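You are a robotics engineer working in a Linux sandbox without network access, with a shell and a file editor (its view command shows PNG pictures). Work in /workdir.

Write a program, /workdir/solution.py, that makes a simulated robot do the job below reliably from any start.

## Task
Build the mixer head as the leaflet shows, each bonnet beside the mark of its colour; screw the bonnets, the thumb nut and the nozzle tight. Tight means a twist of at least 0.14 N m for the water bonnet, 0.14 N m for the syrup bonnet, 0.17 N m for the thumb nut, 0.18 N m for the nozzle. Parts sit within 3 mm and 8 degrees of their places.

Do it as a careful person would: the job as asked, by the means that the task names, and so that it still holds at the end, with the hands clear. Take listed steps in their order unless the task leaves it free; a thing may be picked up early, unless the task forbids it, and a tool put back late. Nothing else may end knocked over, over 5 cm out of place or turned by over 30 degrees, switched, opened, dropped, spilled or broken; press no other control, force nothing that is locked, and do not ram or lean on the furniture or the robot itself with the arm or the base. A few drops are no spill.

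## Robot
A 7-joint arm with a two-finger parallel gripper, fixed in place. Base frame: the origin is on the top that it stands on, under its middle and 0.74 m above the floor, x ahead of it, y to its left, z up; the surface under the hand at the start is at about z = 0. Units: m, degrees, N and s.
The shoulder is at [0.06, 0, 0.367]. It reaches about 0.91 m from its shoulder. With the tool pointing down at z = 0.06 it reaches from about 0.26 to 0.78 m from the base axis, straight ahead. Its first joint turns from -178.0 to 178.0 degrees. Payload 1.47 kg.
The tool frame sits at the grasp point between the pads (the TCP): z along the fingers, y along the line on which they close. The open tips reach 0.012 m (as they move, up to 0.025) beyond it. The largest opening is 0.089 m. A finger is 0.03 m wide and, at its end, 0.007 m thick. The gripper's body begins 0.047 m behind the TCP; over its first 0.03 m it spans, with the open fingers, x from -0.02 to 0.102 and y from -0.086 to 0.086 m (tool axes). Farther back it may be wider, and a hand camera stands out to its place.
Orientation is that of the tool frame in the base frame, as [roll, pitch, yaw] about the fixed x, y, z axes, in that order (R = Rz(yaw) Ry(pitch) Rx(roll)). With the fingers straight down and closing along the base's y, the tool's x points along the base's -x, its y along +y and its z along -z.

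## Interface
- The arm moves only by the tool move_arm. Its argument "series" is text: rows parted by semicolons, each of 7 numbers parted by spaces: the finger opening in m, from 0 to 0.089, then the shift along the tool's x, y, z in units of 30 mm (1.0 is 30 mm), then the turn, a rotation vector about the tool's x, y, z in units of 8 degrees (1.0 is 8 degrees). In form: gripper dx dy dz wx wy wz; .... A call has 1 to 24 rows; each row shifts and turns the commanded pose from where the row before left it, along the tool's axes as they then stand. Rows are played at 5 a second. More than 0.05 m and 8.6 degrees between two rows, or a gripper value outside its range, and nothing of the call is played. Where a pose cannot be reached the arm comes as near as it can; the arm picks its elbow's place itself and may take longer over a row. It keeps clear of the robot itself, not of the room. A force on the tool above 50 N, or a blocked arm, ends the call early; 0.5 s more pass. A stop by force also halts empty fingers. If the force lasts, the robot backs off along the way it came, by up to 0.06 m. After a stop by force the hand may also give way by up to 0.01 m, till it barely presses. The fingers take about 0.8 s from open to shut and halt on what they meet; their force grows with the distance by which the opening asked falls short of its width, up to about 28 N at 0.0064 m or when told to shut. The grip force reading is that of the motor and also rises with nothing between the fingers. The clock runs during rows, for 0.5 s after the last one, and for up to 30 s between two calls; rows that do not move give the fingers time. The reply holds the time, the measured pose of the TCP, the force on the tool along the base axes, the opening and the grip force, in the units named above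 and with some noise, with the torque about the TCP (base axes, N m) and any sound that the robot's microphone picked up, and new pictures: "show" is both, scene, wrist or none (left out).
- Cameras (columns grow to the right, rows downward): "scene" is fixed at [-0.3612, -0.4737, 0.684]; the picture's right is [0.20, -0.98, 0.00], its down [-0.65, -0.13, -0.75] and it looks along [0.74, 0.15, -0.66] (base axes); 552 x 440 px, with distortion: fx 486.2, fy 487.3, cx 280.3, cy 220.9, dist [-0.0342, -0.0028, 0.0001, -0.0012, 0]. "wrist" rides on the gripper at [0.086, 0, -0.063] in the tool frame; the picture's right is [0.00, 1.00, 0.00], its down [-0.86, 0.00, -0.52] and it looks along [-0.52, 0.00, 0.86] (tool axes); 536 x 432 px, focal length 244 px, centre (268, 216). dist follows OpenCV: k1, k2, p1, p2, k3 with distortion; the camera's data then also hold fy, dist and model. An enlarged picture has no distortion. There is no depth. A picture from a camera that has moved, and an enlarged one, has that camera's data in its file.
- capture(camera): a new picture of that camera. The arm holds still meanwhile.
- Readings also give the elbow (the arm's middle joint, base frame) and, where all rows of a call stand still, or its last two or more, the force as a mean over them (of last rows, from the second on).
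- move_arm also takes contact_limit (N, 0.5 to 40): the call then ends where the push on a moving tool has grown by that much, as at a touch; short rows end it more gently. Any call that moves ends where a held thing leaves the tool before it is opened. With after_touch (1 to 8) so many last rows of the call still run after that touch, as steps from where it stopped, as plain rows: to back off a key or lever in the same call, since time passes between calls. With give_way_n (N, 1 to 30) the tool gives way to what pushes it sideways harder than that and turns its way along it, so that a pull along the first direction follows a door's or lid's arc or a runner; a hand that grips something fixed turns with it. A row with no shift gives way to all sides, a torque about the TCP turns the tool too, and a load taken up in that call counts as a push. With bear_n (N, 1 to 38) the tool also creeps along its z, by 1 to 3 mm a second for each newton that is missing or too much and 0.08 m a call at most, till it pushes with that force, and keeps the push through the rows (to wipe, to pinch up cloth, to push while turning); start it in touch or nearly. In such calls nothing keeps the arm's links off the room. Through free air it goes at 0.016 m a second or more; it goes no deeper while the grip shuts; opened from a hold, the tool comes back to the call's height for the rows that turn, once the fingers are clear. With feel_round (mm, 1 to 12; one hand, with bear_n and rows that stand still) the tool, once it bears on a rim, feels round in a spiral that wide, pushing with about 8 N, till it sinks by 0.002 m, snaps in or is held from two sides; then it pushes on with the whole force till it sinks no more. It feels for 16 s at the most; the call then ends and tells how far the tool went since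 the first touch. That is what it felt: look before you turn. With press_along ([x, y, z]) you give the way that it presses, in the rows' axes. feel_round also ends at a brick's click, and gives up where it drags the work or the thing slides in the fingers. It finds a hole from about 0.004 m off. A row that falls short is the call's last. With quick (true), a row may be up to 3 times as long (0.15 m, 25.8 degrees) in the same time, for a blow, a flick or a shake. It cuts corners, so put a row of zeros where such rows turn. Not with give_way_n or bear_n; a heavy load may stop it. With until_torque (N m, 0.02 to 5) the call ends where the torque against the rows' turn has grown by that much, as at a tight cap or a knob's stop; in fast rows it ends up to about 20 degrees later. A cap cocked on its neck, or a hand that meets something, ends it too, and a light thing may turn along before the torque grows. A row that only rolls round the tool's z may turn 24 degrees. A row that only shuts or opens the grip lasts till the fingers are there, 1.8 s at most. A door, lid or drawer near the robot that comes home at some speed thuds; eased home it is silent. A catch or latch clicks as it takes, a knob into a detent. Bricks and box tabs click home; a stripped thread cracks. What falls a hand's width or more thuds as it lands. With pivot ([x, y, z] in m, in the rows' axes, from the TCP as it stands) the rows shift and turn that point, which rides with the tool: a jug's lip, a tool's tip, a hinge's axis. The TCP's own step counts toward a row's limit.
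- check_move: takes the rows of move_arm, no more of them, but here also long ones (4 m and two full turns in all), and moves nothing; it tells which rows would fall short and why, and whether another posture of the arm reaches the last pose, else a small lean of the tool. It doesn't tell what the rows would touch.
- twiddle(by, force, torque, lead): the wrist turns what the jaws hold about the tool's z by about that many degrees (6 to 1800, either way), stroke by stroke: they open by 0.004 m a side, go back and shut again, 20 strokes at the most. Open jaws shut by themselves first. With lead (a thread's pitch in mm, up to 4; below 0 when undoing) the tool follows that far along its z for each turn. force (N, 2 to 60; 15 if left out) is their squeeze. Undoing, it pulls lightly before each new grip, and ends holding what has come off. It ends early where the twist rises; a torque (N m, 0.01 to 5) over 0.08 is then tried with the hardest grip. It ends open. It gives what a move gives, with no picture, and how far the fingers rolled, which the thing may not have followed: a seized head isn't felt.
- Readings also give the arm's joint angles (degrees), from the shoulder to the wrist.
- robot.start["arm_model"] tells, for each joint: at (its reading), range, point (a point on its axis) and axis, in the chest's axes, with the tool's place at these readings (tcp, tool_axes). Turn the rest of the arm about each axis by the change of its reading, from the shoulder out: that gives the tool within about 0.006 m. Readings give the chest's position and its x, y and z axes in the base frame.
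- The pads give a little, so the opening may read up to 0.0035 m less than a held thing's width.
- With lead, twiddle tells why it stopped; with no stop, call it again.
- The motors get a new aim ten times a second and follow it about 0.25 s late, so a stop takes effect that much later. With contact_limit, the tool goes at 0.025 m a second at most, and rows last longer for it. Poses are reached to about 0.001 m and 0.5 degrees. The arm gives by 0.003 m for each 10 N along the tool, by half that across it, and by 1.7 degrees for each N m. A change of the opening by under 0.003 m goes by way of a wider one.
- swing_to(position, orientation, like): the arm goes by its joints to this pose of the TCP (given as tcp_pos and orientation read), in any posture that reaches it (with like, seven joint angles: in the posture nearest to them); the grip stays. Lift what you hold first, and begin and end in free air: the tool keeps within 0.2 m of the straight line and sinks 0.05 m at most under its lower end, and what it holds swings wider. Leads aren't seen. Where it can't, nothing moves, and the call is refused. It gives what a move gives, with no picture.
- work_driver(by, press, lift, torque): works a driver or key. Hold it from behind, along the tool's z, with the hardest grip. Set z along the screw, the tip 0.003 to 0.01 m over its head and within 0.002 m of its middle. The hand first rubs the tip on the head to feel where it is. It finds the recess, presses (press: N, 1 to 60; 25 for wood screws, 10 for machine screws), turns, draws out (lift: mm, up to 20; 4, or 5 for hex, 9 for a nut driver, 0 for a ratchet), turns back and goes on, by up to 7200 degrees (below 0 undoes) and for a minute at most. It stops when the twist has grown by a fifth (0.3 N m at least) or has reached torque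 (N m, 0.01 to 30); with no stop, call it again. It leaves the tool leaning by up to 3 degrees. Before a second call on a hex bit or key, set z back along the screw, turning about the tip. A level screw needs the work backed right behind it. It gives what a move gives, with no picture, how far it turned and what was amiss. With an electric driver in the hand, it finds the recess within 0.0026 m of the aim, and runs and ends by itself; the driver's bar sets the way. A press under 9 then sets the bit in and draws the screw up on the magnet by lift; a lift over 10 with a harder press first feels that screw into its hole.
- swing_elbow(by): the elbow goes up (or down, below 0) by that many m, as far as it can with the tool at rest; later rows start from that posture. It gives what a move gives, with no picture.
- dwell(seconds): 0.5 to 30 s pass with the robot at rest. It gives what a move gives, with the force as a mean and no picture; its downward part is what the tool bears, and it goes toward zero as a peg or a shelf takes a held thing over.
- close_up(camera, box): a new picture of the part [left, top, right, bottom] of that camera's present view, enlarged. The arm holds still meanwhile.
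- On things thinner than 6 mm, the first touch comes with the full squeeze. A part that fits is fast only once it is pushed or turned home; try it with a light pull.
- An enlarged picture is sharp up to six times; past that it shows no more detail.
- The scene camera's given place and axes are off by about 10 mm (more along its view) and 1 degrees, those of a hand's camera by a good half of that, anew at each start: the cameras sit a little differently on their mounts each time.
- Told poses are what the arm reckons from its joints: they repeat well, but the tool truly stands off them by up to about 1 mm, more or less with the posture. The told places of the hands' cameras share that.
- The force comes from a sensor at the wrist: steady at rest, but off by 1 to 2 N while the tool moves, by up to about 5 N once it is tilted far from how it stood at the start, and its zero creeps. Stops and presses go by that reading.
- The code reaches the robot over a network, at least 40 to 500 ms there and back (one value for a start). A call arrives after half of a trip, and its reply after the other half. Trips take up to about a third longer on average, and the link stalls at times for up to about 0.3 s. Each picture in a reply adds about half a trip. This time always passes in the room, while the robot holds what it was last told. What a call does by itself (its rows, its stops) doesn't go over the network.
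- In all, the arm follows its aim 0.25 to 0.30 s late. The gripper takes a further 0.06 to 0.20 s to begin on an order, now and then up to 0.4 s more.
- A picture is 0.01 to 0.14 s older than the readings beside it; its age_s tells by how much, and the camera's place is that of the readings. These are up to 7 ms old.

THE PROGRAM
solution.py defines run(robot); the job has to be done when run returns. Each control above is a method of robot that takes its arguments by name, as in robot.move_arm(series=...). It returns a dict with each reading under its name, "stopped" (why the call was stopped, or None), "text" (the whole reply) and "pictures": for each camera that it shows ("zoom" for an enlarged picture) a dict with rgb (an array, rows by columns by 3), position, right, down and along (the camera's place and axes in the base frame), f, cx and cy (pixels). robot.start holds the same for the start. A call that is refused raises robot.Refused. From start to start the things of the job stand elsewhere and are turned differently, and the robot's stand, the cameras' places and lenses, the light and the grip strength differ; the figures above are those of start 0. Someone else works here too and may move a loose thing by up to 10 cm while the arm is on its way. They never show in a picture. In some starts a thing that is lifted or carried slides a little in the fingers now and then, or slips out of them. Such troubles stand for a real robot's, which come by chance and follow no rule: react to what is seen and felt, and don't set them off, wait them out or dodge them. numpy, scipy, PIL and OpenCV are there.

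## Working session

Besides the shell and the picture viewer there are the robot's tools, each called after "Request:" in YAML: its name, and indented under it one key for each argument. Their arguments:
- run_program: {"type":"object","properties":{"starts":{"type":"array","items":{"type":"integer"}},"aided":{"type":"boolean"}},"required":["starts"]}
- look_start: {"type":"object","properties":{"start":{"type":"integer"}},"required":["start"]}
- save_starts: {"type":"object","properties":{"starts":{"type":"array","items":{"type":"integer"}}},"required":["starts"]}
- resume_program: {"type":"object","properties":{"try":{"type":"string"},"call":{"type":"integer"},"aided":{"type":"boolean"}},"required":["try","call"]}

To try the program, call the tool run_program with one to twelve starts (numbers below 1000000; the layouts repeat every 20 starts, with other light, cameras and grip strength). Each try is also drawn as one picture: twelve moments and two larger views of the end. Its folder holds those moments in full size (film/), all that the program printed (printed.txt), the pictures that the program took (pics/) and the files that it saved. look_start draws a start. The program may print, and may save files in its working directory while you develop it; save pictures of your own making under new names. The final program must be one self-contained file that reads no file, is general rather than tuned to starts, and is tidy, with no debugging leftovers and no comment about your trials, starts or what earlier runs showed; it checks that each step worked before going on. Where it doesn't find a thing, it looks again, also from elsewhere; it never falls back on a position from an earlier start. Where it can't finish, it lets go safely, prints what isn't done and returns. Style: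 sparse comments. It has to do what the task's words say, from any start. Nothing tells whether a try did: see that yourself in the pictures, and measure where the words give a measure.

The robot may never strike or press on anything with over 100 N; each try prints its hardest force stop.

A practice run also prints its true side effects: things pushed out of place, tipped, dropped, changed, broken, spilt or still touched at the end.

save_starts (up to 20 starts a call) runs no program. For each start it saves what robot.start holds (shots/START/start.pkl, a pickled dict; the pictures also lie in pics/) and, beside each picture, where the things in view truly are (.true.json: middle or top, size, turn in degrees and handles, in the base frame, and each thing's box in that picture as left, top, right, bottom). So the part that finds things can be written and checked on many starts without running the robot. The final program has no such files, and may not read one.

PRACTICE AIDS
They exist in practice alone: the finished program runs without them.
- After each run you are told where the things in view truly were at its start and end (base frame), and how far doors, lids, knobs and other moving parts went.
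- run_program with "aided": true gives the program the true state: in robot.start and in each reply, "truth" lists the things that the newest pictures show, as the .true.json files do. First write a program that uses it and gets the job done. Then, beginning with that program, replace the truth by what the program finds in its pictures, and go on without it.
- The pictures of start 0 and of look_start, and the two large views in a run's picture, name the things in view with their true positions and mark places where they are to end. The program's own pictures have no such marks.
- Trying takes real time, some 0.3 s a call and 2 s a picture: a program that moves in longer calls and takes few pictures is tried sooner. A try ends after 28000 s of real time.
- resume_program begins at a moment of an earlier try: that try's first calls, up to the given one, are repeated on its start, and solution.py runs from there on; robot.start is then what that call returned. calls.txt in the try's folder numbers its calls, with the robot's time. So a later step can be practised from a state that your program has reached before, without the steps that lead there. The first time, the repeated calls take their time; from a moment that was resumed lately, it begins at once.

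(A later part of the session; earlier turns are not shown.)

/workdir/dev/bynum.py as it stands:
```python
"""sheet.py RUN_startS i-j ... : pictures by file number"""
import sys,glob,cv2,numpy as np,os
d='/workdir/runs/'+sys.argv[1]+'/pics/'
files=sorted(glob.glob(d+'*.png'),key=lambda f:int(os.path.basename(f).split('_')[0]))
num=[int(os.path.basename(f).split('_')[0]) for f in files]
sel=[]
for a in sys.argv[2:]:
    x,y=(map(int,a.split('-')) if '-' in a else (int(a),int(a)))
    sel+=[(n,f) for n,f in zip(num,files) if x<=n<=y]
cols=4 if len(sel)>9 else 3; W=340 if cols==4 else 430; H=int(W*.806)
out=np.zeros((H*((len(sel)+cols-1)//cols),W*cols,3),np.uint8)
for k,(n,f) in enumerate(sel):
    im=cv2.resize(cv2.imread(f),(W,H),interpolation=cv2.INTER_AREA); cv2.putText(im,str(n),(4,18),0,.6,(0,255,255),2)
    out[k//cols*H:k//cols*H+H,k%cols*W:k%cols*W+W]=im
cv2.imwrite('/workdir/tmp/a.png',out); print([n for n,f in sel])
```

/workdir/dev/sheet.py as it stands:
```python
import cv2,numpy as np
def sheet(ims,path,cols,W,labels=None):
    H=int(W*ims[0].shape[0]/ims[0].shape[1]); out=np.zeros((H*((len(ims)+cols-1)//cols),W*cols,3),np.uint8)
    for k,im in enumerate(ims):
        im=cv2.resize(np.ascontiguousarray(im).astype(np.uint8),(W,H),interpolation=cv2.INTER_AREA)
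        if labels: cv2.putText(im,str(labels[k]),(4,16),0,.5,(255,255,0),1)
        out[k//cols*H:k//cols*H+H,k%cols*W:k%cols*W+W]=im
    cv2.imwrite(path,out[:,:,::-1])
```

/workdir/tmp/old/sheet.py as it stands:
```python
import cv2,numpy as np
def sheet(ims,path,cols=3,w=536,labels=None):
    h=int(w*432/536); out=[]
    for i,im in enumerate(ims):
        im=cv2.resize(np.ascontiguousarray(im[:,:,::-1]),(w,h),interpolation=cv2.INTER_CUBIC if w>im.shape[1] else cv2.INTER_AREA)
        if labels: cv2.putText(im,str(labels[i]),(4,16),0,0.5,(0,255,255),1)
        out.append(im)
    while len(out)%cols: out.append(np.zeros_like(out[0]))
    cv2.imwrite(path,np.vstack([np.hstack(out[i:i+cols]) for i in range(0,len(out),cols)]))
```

View /workdir/tmp/a.png

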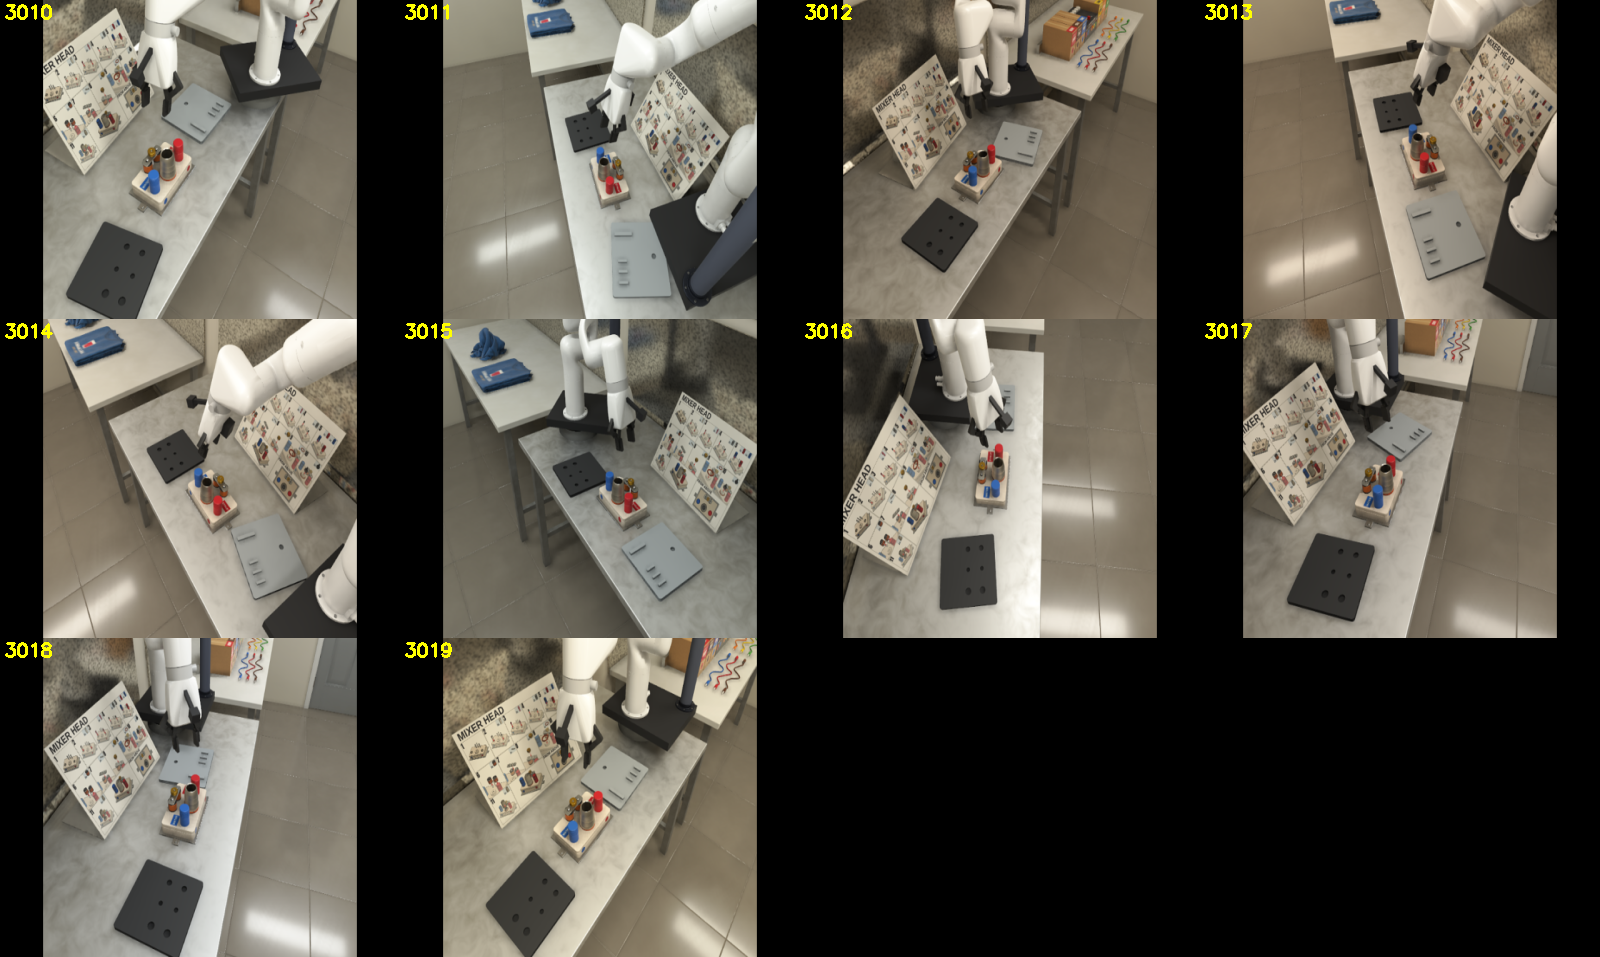

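Request:
run_program:
  starts: [3000,3001,3002,3003,3004,3005,3006,3007,3008,3009]
  aided: false

```text
start 3000: the program ran to its end; ended at 1563 s after 777 calls; force stops 0; side effects: none; picture: runs/030_start3000/film.png
truly, at the start (base frame, m): ceramic sleeve middle [0.3, -0.399, 0.017], turned -120.0 degrees; flow piston middle [-0.015, -0.267, 0.022], turned 167.0 degrees; spring middle [0.269, -0.343, 0.01], turned 169.0 degrees; solenoid coil middle [0.694, -0.17, 0.027], turned 19.0 degrees; ceramic sleeve middle [0.177, -0.418, 0.017], turned 133.0 degrees; flow piston middle [-0.032, -0.227, 0.022], turned -83.0 degrees; spring middle [0.358, -0.061, 0.01], turned 5.0 degrees; solenoid coil middle [0.578, -0.415, 0.015], turned -34.0 degrees; coil yoke middle [0.683, -0.234, 0.022], turned 19.0 degrees; nozzle seal middle [0.574, -0.263, 0.023], turned 19.0 degrees; diffuser middle [0.743, -0.409, 0.021], turned 28.0 degrees; water bonnet middle [0.148, -0.338, 0.041], turned -102.0 degrees; syrup bonnet middle [0.275, -0.213, 0.017], turned -146.0 degrees; thumb nut middle [0.63, -0.418, 0.008], turned -43.0 degrees; nozzle middle [0.334, -0.156, 0.035], turned -62.0 degrees; mixer head leaflet middle [0.385, 0.101, 0.133], turned 3.0 degrees
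truly, at the end (base frame, m): solenoid coil middle [0.425, -0.215, 0.055], turned 10.0 degrees; solenoid coil middle [0.376, -0.215, 0.055], turned -24.0 degrees; coil yoke middle [0.4, -0.215, 0.072], turned -180.0 degrees; nozzle seal middle [0.401, -0.279, 0.043], turned 18.0 degrees; diffuser middle [0.399, -0.279, 0.061], turned 23.0 degrees; water bonnet middle [0.334, -0.275, 0.069], turned -67.0 degrees; syrup bonnet middle [0.466, -0.275, 0.069], turned -16.0 degrees; thumb nut middle [0.4, -0.215, 0.082], turned -75.0 degrees; nozzle middle [0.39, -0.275, 0.084], turned -45.0 degrees; nozzle parts board middle [0.623, -0.189, 0.01], turned 19.0 degrees; regulator parts board middle [0.13, -0.275, 0.006], turned 0.0 degrees; mixer head leaflet middle [0.385, 0.101, 0.133], turned 3.0 degrees
At the sleeve: the fingers did not close on the sleeve as they should
At the nozzle: the hand met something at the nozzle
At the nozzle: the hand met something at the nozzle
At the nozzle: the hand met something at the nozzle
At the nozzle: the hand met something at the nozzle
At the nozzle: the hand met something at the nozzle
At the nozzle: the hand met something at the nozzle
At the nozzle: the hand met something at the nozzle
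At the nozzle: the hand met something at the nozzle
At the nozzle: the hand met something at the nozzle
At the nozzle: the hand met something at the nozzle
At the nozzle: the hand met something at the nozzle
At the nozzle: the hand met something at the nozzle
At the nozzle: the hand met something at the nozzle
At the nozzle: the hand met something at the nozzle
At the nozzle: the hand met something at the nozzle
At the nozzle: the hand met something at the nozzle
At the nozzle: the hand met something at the nozzle
At the nozzle: the hand met something at the nozzle
At the nozzle: the hand met something at the nozzle
At the nozzle: the hand met something at the nozzle
At the nozzle: the hand met something at the nozzle
At the nozzle: the hand met something at the nozzle
Not done: nozzle

start 3001: the program ran to its end; ended at 1247 s after 679 calls; force stops 0; side effects: none; picture: runs/030_start3001/film.png
truly, at the start (base frame, m): ceramic sleeve middle [0.288, -0.238, 0.017], turned 168.0 degrees; flow piston middle [0.181, 0.102, 0.022], turned 11.0 degrees; spring middle [0.341, 0.308, 0.01], turned -101.0 degrees; solenoid coil middle [0.622, 0.098, 0.015], turned 142.0 degrees; ceramic sleeve middle [0.34, -0.18, 0.017], turned 104.0 degrees; flow piston middle [0.17, -0.155, 0.022], turned 158.0 degrees; spring middle [0.296, 0.196, 0.01], turned 159.0 degrees; solenoid coil middle [0.636, 0.455, 0.027], turned 47.0 degrees; coil yoke middle [0.698, 0.438, 0.022], turned 47.0 degrees; nozzle seal middle [0.615, 0.361, 0.023], turned 47.0 degrees; diffuser middle [0.7, 0.184, 0.021], turned 164.0 degrees; water bonnet middle [0.322, -0.088, 0.041], turned -30.0 degrees; syrup bonnet middle [0.344, 0.043, 0.029], turned 138.0 degrees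; thumb nut middle [0.63, 0.544, 0.02], turned 137.0 degrees; nozzle middle [0.523, 0.101, 0.035], turned -174.0 degrees; mixer head leaflet middle [0.231, 0.445, 0.133], turned 51.0 degrees
truly, at the end (base frame, m): solenoid coil middle [0.418, 0.185, 0.055], turned 165.0 degrees; solenoid coil middle [0.452, 0.219, 0.055], turned 78.0 degrees; coil yoke middle [0.435, 0.202, 0.072], turned -135.0 degrees; nozzle seal middle [0.48, 0.157, 0.043], turned 48.0 degrees; diffuser middle [0.48, 0.157, 0.061], turned 158.0 degrees; water bonnet middle [0.431, 0.112, 0.069], turned 4.0 degrees; syrup bonnet middle [0.524, 0.206, 0.069], turned 148.0 degrees; thumb nut middle [0.435, 0.202, 0.082], turned -74.0 degrees; nozzle middle [0.48, 0.156, 0.08], turned -143.0 degrees; regulator parts board middle [0.286, -0.032, 0.006], turned 45.0 degrees; mixer head leaflet middle [0.231, 0.445, 0.133], turned 51.0 degrees; nozzle parts board middle [0.622, 0.448, 0.01], turned 47.0 degrees
At the coil: the fingers did not close on the coil as they should
The mixer head is built and tight.

start 3002: the program ran to its end; ended at 1275 s after 717 calls; force stops 0; side effects: none; picture: runs/030_start3002/film.png
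truly, at the start (base frame, m): ceramic sleeve middle [0.129, -0.638, 0.017], turned -120.0 degrees; flow piston middle [0.415, -0.432, 0.022], turned -162.0 degrees; spring middle [0.195, -0.258, 0.01], turned 92.0 degrees; solenoid coil middle [0.415, -0.174, 0.015], turned 25.0 degrees; ceramic sleeve middle [0.416, -0.585, 0.017], turned -141.0 degrees; flow piston middle [0.411, -0.657, 0.022], turned 118.0 degrees; spring middle [0.371, -0.449, 0.01], turned -5.0 degrees; solenoid coil middle [0.131, -0.278, 0.015], turned -147.0 degrees; coil yoke middle [0.326, -0.067, 0.022], turned 94.0 degrees; nozzle seal middle [0.327, -0.181, 0.023], turned 94.0 degrees; diffuser middle [0.157, -0.39, 0.021], turned -66.0 degrees; water bonnet middle [0.13, -0.705, 0.029], turned -84.0 degrees; syrup bonnet middle [0.156, -0.548, 0.017], turned 42.0 degrees; thumb nut middle [0.217, 0.044, 0.008], turned -139.0 degrees; nozzle middle [0.42, -0.042, 0.035], turned -7.0 degrees; nozzle parts board middle [0.268, -0.117, 0.01], turned 94.0 degrees
truly, at the end (base frame, m): solenoid coil middle [0.215, -0.376, 0.055], turned -20.0 degrees; solenoid coil middle [0.215, -0.425, 0.055], turned -129.0 degrees; coil yoke middle [0.215, -0.401, 0.072], turned 90.0 degrees; nozzle seal middle [0.279, -0.4, 0.043], turned 69.0 degrees; diffuser middle [0.279, -0.401, 0.061], turned -76.0 degrees; water bonnet middle [0.275, -0.466, 0.069], turned -51.0 degrees; syrup bonnet middle [0.275, -0.334, 0.069], turned 86.0 degrees; thumb nut middle [0.215, -0.4, 0.082], turned 94.0 degrees; nozzle middle [0.279, -0.4, 0.08], turned -78.0 degrees; regulator parts board middle [0.275, -0.67, 0.006], turned 90.0 degrees; mixer head leaflet middle [-0.056, -0.51, 0.133], turned 75.0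 degrees; nozzle parts board middle [0.268, -0.117, 0.01], turned 94.0 degrees
The mixer head is built and tight.

start 3003: the program ran to its end; ended at 1119 s after 632 calls; force stops 0; side effects: none; picture: runs/030_start3003/film.png
truly, at the start (base frame, m): ceramic sleeve middle [0.422, -0.31, 0.017], turned 59.0 degrees; flow piston middle [0.323, -0.446, 0.022], turned 50.0 degrees; spring middle [0.085, -0.573, 0.01], turned -125.0 degrees; solenoid coil middle [0.424, -0.204, 0.015], turned -145.0 degrees; ceramic sleeve middle [0.213, -0.42, 0.017], turned -32.0 degrees; flow piston middle [0.369, -0.226, 0.022], turned 101.0 degrees; spring middle [0.085, -0.325, 0.01], turned -151.0 degrees; solenoid coil middle [0.12, -0.181, 0.015], turned -116.0 degrees; coil yoke middle [0.321, 0.054, 0.022], turned 90.0 degrees; nozzle seal middle [0.314, -0.059, 0.023], turned 90.0 degrees; diffuser middle [0.204, 0.008, 0.025], turned 90.0 degrees; water bonnet middle [0.195, -0.729, 0.029], turned 22.0 degrees; syrup bonnet middle [0.131, -0.57, 0.029], turned -97.0 degrees; thumb nut middle [0.414, 0.029, 0.008], turned -113.0 degrees; nozzle middle [0.344, -0.318, 0.038], turned -103.0 degrees; nozzle parts board middle [0.259, 0.008, 0.01], turned 90.0 degrees
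truly, at the end (base frame, m): solenoid coil middle [0.215, -0.276, 0.055], turned 164.0 degrees; solenoid coil middle [0.215, -0.325, 0.055], turned -96.0 degrees; coil yoke middle [0.215, -0.301, 0.072], turned -90.0 degrees; nozzle seal middle [0.279, -0.301, 0.043], turned 43.0 degrees; diffuser middle [0.279, -0.3, 0.061], turned 26.0 degrees; water bonnet middle [0.275, -0.366, 0.069], turned -80.0 degrees; syrup bonnet middle [0.275, -0.234, 0.069], turned -64.0 degrees; thumb nut middle [0.215, -0.3, 0.082], turned 130.0 degrees; nozzle middle [0.279, -0.3, 0.08], turned -174.0 degrees; mixer head leaflet middle [-0.081, -0.363, 0.133], turned 90.0 degrees; regulator parts board middle [0.279, -0.61, 0.006], turned 91.0 degrees; nozzle parts board middle [0.259, 0.008, 0.01], turned 90.0 degrees
The mixer head is built and tight.

start 3004: the program ran to its end; ended at 1248 s after 652 calls; force stops 0; side effects: none; picture: runs/030_start3004/film.png
truly, at the start (base frame, m): ceramic sleeve middle [0.324, -0.225, 0.017], turned -2.0 degrees; flow piston middle [0.366, -0.263, 0.022], turned 140.0 degrees; spring middle [0.339, -0.297, 0.007], turned 141.0 degrees; solenoid coil middle [0.58, -0.646, 0.027], turned -39.0 degrees; ceramic sleeve middle [-0.031, -0.197, 0.017], turned -43.0 degrees; flow piston middle [0.279, -0.161, 0.022], turned -139.0 degrees; spring middle [0.379, -0.524, 0.01], turned -74.0 degrees; solenoid coil middle [0.534, -0.608, 0.027], turned -39.0 degrees; coil yoke middle [0.521, -0.671, 0.022], turned -39.0 degrees; nozzle seal middle [0.438, -0.594, 0.023], turned -39.0 degrees; diffuser middle [0.297, -0.554, 0.021], turned 17.0 degrees; water bonnet middle [0.212, -0.215, 0.041], turned -79.0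 degrees; syrup bonnet middle [0.143, -0.334, 0.041], turned -146.0 degrees; thumb nut middle [0.45, -0.361, 0.008], turned -24.0 degrees; nozzle middle [0.254, -0.479, 0.035], turned 103.0 degrees; mixer head leaflet middle [0.595, -0.252, 0.133], turned -35.0 degrees
truly, at the end (base frame, m): solenoid coil middle [0.36, -0.382, 0.055], turned -19.0 degrees; solenoid coil middle [0.326, -0.347, 0.055], turned 108.0 degrees; coil yoke middle [0.342, -0.364, 0.072], turned -44.0 degrees; nozzle seal middle [0.298, -0.41, 0.043], turned -16.0 degrees; diffuser middle [0.297, -0.41, 0.061], turned 17.0 degrees; water bonnet middle [0.254, -0.36, 0.069], turned -75.0 degrees; syrup bonnet middle [0.347, -0.453, 0.069], turned -113.0 degrees; thumb nut middle [0.343, -0.364, 0.082], turned -58.0 degrees; nozzle middle [0.298, -0.409, 0.08], turned 120.0 degrees; mixer head leaflet middle [0.595, -0.252, 0.133], turned -35.0 degrees; regulator parts board middle [0.121, -0.236, 0.006], turned -41.0 degrees; nozzle parts board middle [0.525, -0.595, 0.01], turned -39.0 degrees
The mixer head is built and tight.

start 3005: the program ran to its end; ended at 2572 s after 1279 calls; force stops 0; side effects: none; picture: runs/030_start3005/film.png
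truly, at the start (base frame, m): ceramic sleeve middle [0.409, -0.551, 0.017], turned 111.0 degrees; flow piston middle [0.42, -0.498, 0.022], turned -114.0 degrees; spring middle [0.201, -0.42, 0.01], turned 175.0 degrees; solenoid coil middle [0.464, -0.123, 0.015], turned 161.0 degrees; ceramic sleeve middle [0.215, -0.483, 0.009], turned -89.0 degrees; flow piston middle [0.291, -0.543, 0.007], turned -159.0 degrees; spring middle [0.199, -0.731, 0.01], turned 170.0 degrees; solenoid coil middle [0.292, -0.121, 0.027], turned 64.0 degrees; coil yoke middle [0.357, -0.119, 0.022], turned 64.0 degrees; nozzle seal middle [0.301, -0.217, 0.023], turned 64.0 degrees; diffuser middle [0.462, -0.26, 0.021], turned 134.0 degrees; water bonnet middle [0.187, -0.619, 0.029], turned -175.0 degrees; syrup bonnet middle [0.254, -0.593, 0.041], turned -41.0 degrees; thumb nut middle [0.26, -0.039, 0.02], turned 154.0 degrees; nozzle middle [0.478, -0.393, 0.035], turned 140.0 degrees; mixer head leaflet middle [-0.015, -0.487, 0.133], turned 101.0 degrees
truly, at the end (base frame, m): solenoid coil middle [0.264, -0.376, 0.055], turned 118.0 degrees; solenoid coil middle [0.264, -0.424, 0.055], turned 27.0 degrees; coil yoke middle [0.264, -0.401, 0.072], turned -90.0 degrees; nozzle seal middle [0.328, -0.4, 0.043], turned 47.0 degrees; diffuser middle [0.328, -0.401, 0.061], turned 106.0 degrees; water bonnet middle [0.324, -0.466, 0.069], turned -160.0 degrees; syrup bonnet middle [0.324, -0.334, 0.069], turned -18.0 degrees; thumb nut middle [0.264, -0.4, 0.082], turned 66.0 degrees; nozzle middle [0.328, -0.4, 0.08], turned 111.0 degrees; mixer head leaflet middle [-0.015, -0.487, 0.133], turned 101.0 degrees; nozzle parts board middle [0.281, -0.132, 0.01], turned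 64.0 degrees; regulator parts board middle [0.335, -0.688, 0.006], turned 90.0 degrees
At the sleeve: the sleeve is not where it was
At the piston: the hand met something on its way to the piston
At the piston: the fingers did not close on the piston as they should
At the piston: the fingers did not close on the piston as they should
At the piston: the fingers did not close on the piston as they should
The mixer head is built and tight.

start 3006: the program ran to its end; ended at 1219 s after 632 calls; force stops 0; side effects: none; picture: runs/030_start3006/film.png
truly, at the start (base frame, m): ceramic sleeve middle [0.362, 0.133, 0.017], turned 138.0 degrees; flow piston middle [0.244, 0.189, 0.022], turned 27.0 degrees; spring middle [0.62, 0.181, 0.01], turned -135.0 degrees; solenoid coil middle [0.884, 0.075, 0.027], turned 8.0 degrees; ceramic sleeve middle [0.448, 0.241, 0.017], turned -62.0 degrees; flow piston middle [0.204, -0.118, 0.022], turned 100.0 degrees; spring middle [0.565, -0.075, 0.01], turned -126.0 degrees; solenoid coil middle [0.482, -0.087, 0.015], turned -55.0 degrees; coil yoke middle [0.862, 0.014, 0.022], turned 8.0 degrees; nozzle seal middle [0.749, 0.005, 0.023], turned 8.0 degrees; diffuser middle [0.513, 0.173, 0.021], turned -7.0 degrees; water bonnet middle [0.362, -0.065, 0.029], turned 167.0 degrees; syrup bonnet middle [0.353, 0.085, 0.023], turned -136.0 degrees; thumb nut middle [0.547, -0.045, 0.012], turned -26.0 degrees; nozzle middle [0.734, 0.109, 0.047], turned 98.0 degrees; mixer head leaflet middle [0.413, 0.372, 0.133], turned 1.0 degrees
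truly, at the end (base frame, m): solenoid coil middle [0.525, 0.085, 0.055], turned 26.0 degrees; solenoid coil middle [0.476, 0.085, 0.055], turned -25.0 degrees; coil yoke middle [0.5, 0.085, 0.072], turned 0.0 degrees; nozzle seal middle [0.5, 0.02, 0.043], turned 88.0 degrees; diffuser middle [0.5, 0.022, 0.061], turned -27.0 degrees; water bonnet middle [0.434, 0.025, 0.069], turned 175.0 degrees; syrup bonnet middle [0.566, 0.025, 0.069], turned -167.0 degrees; thumb nut middle [0.5, 0.085, 0.082], turned -179.0 degrees; nozzle middle [0.5, 0.021, 0.08], turned 84.0 degrees; mixer head leaflet middle [0.413, 0.372, 0.133], turned 1.0 degrees; regulator parts board middle [0.23, 0.025, 0.006], turned 0.0 degrees; nozzle parts board middle [0.809, 0.069, 0.01], turned 8.0 degrees
The mixer head is built and tight.

start 3007: the program ran to its end; ended at 1445 s after 744 calls; force stops 0; side effects: none; picture: runs/030_start3007/film.png
truly, at the start (base frame, m): ceramic sleeve middle [0.101, -0.196, 0.017], turned 110.0 degrees; flow piston middle [0.527, -0.353, 0.022], turned 109.0 degrees; spring middle [0.445, -0.376, 0.01], turned -127.0 degrees; solenoid coil middle [0.868, -0.213, 0.027], turned -5.0 degrees; ceramic sleeve middle [0.444, -0.089, 0.017], turned -133.0 degrees; flow piston middle [0.306, -0.366, 0.022], turned 10.0 degrees; spring middle [0.184, -0.336, 0.01], turned -158.0 degrees; solenoid coil middle [0.537, -0.107, 0.015], turned 112.0 degrees; coil yoke middle [0.833, -0.267, 0.022], turned -5.0 degrees; nozzle seal middle [0.721, -0.251, 0.023], turned -5.0 degrees; diffuser middle [0.607, -0.343, 0.021], turned 103.0 degrees; water bonnet middle [0.162, -0.071, 0.017], turned 56.0 degrees; syrup bonnet middle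 [0.29, -0.147, 0.041], turned -55.0 degrees; thumb nut middle [0.873, -0.148, 0.02], turned 85.0 degrees; nozzle middle [0.452, -0.293, 0.038], turned 114.0 degrees; regulator parts board middle [0.294, -0.195, 0.006], turned 1.0 degrees
truly, at the end (base frame, m): solenoid coil middle [0.574, -0.165, 0.055], turned 6.0 degrees; solenoid coil middle [0.527, -0.165, 0.055], turned 132.0 degrees; coil yoke middle [0.55, -0.165, 0.072], turned 0.0 degrees; nozzle seal middle [0.55, -0.229, 0.043], turned 26.0 degrees; diffuser middle [0.55, -0.229, 0.061], turned 105.0 degrees; water bonnet middle [0.484, -0.225, 0.069], turned -24.0 degrees; syrup bonnet middle [0.616, -0.225, 0.069], turned -24.0 degrees; thumb nut middle [0.55, -0.165, 0.082], turned 47.0 degrees; nozzle middle [0.55, -0.229, 0.08], turned 163.0 degrees; nozzle parts board middle [0.793, -0.202, 0.01], turned -5.0 degrees; mixer head leaflet middle [0.683, 0.088, 0.133], turned -15.0 degrees; regulator parts board middle [0.294, -0.195, 0.006], turned 1.0 degrees
At the spring: the fingers did not close on the spring as they should
At the water bonnet: the arm was stopped: stopped in row 2: the held thing left the tool; the commanded pose is now the measured one
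The mixer head is built and tight.

start 3008: the program ran to its end; ended at 1340 s after 691 calls; force stops 0; side effects: none; picture: runs/030_start3008/film.png
truly, at the start (base frame, m): ceramic sleeve middle [0.631, -0.103, 0.017], turned -53.0 degrees; flow piston middle [0.571, -0.212, 0.022], turned -52.0 degrees; spring middle [0.612, -0.062, 0.01], turned 163.0 degrees; solenoid coil middle [0.217, 0.198, 0.027], turned 116.0 degrees; ceramic sleeve middle [0.548, 0.052, 0.017], turned 32.0 degrees; flow piston middle [0.539, -0.051, 0.022], turned 114.0 degrees; spring middle [0.546, -0.236, 0.01], turned -74.0 degrees; solenoid coil middle [0.243, 0.144, 0.027], turned 116.0 degrees; coil yoke middle [0.281, 0.195, 0.022], turned 116.0 degrees; nozzle seal middle [0.324, 0.09, 0.023], turned 116.0 degrees; diffuser middle [0.195, 0.104, 0.025], turned 116.0 degrees; water bonnet middle [0.662, -0.4, 0.041], turned -50.0 degrees; syrup bonnet middle [0.578, -0.404, 0.016], turned -42.0 degrees; thumb nut middle [0.158, 0.17, 0.02], turned -154.0 degrees; nozzle middle [0.308, -0.123, 0.035], turned 119.0 degrees; nozzle parts board middle [0.245, 0.128, 0.01], turned 116.0 degrees
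truly, at the end (base frame, m): solenoid coil middle [0.417, -0.114, 0.055], turned 31.0 degrees; solenoid coil middle [0.452, -0.148, 0.055], turned 53.0 degrees; coil yoke middle [0.435, -0.131, 0.072], turned -45.0 degrees; nozzle seal middle [0.48, -0.085, 0.043], turned 84.0 degrees; diffuser middle [0.48, -0.085, 0.061], turned 68.0 degrees; water bonnet middle [0.524, -0.135, 0.069], turned -28.0 degrees; syrup bonnet middle [0.431, -0.042, 0.069], turned -136.0 degrees; thumb nut middle [0.435, -0.131, 0.082], turned 154.0 degrees; nozzle middle [0.48, -0.085, 0.08], turned 124.0 degrees; mixer head leaflet middle [0.338, -0.393, 0.133], turned 142.0 degrees; nozzle parts board middle [0.245, 0.128, 0.01], turned 116.0 degrees; regulator parts board middle [0.7, -0.313, 0.006], turned 139.0 degrees
At the spring: the fingers did not close on the spring as they should
The mixer head is built and tight.

start 3009: the program ran to its end; ended at 1446 s after 732 calls; force stops 0; side effects: none; picture: runs/030_start3009/film.png
truly, at the start (base frame, m): ceramic sleeve middle [0.037, -0.316, 0.017], turned -43.0 degrees; flow piston middle [0.149, -0.033, 0.022], turned 39.0 degrees; spring middle [0.536, -0.33, 0.01], turned -57.0 degrees; solenoid coil middle [0.834, -0.122, 0.027], turned 11.0 degrees; ceramic sleeve middle [0.46, -0.051, 0.017], turned -93.0 degrees; flow piston middle [0.417, -0.082, 0.022], turned -155.0 degrees; spring middle [0.286, -0.37, 0.01], turned 16.0 degrees; solenoid coil middle [0.504, -0.119, 0.015], turned 86.0 degrees; coil yoke middle [0.815, -0.183, 0.022], turned 11.0 degrees; nozzle seal middle [0.702, -0.197, 0.023], turned 11.0 degrees; diffuser middle [0.591, -0.268, 0.021], turned -127.0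 degrees; water bonnet middle [0.318, -0.323, 0.017], turned 103.0 degrees; syrup bonnet middle [0.311, -0.16, 0.017], turned 25.0 degrees; thumb nut middle [0.822, -0.058, 0.02], turned 101.0 degrees; nozzle middle [0.712, -0.38, 0.035], turned 51.0 degrees; mixer head leaflet middle [0.479, 0.141, 0.133], turned -7.0 degrees
truly, at the end (base frame, m): solenoid coil middle [0.475, -0.165, 0.055], turned 5.0 degrees; solenoid coil middle [0.427, -0.165, 0.055], turned -26.0 degrees; coil yoke middle [0.45, -0.164, 0.072], turned 0.0 degrees; nozzle seal middle [0.451, -0.229, 0.043], turned 26.0 degrees; diffuser middle [0.451, -0.229, 0.061], turned -134.0 degrees; water bonnet middle [0.384, -0.225, 0.069], turned -84.0 degrees; syrup bonnet middle [0.516, -0.225, 0.069], turned 128.0 degrees; thumb nut middle [0.45, -0.165, 0.082], turned 167.0 degrees; nozzle middle [0.45, -0.229, 0.08], turned -84.0 degrees; regulator parts board middle [0.18, -0.225, 0.006], turned 0.0 degrees; mixer head leaflet middle [0.479, 0.141, 0.133], turned -7.0 degrees; nozzle parts board middle [0.759, -0.131, 0.01], turned 11.0 degrees
At the water bonnet: the water bonnet would not go in
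At the water bonnet: the water bonnet would not go in
At the yoke: the arm was stopped: stopped in row 1: the held thing left the tool; the commanded pose is now the measured one
The mixer head is built and tight.
```

```bash
cd /workdir; tail -175 runs/030_start3000/calls.txt | head -60 | tr '\n' ';'; echo; ls runs/030_start3000/pics | grep png | tail -36 | tr '\n' ' '
```

```text
603 1277.1 s move_arm;604 1281.0 s move_arm;605 1282.3 s move_arm;606 1285.6 s move_arm;607 1286.0 s close_up;608 1287.8 s move_arm;609 1290.2 s swing_to;610 1290.5 s close_up;611 1294.9 s swing_to;612 1295.3 s close_up;613 1296.7 s close_up;614 1298.6 s move_arm;615 1302.5 s swing_to;616 1303.9 s move_arm;617 1305.4 s move_arm;618 1305.7 s close_up;619 1307.1 s move_arm;620 1310.0 s move_arm;621 1311.8 s move_arm;622 1313.3 s move_arm;623 1316.8 s move_arm;624 1317.2 s close_up;625 1319.2 s move_arm;626 1320.6 s swing_to;627 1321.9 s swing_to;628 1323.2 s swing_to;629 1324.3 s move_arm;630 1324.7 s close_up;631 1327.1 s swing_to;632 1327.5 s close_up;633 1328.7 s close_up;634 1330.1 s move_arm;635 1334.6 s move_arm;636 1338.9 s move_arm;637 1341.3 s move_arm;638 1343.6 s move_arm;639 1345.9 s move_arm;640 1348.2 s move_arm;641 1350.6 s move_arm;642 1352.9 s move_arm;643 1354.2 s move_arm;644 1357.5 s move_arm;645 1357.9 s close_up;646 1359.5 s move_arm;647 1362.8 s swing_to;648 1363.1 s close_up;649 1365.3 s move_arm;650 1366.6 s move_arm;651 1369.6 s move_arm;652 1370.7 s move_arm;653 1371.9 s swing_to;654 1372.3 s close_up;655 1374.6 s move_arm;656 1375.9 s move_arm;657 1378.8 s move_arm;658 1380.0 s move_arm;659 1381.2 s swing_to;660 1381.6 s close_up;661 1383.8 s move_arm;662 1385.1 s move_arm;
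640_zoom.png 646_zoom.png 658_zoom.png 660_zoom.png 665_zoom.png 668_zoom.png 670_zoom.png 671_zoom.png 676_zoom.png 682_zoom.png 688_zoom.png 690_zoom.png 691_zoom.png 704_zoom.png 707_zoom.png 713_zoom.png 719_zoom.png 725_zoom.png 731_zoom.png 737_zoom.png 744_zoom.png 750_zoom.png 756_zoom.png 762_zoom.png 768_zoom.png 774_zoom.png 780_zoom.png 786_zoom.png 793_zoom.png 799_zoom.png 805_zoom.png 811_zoom.png 817_zoom.png 823_zoom.png 829_zoom.png 835_zoom.png 
```

```bash
cd /workdir/dev; python3 bynum.py 030_start3000 660-719
```

```text
[660, 665, 668, 670, 671, 676, 682, 688, 690, 691, 704, 707, 713, 719]
```

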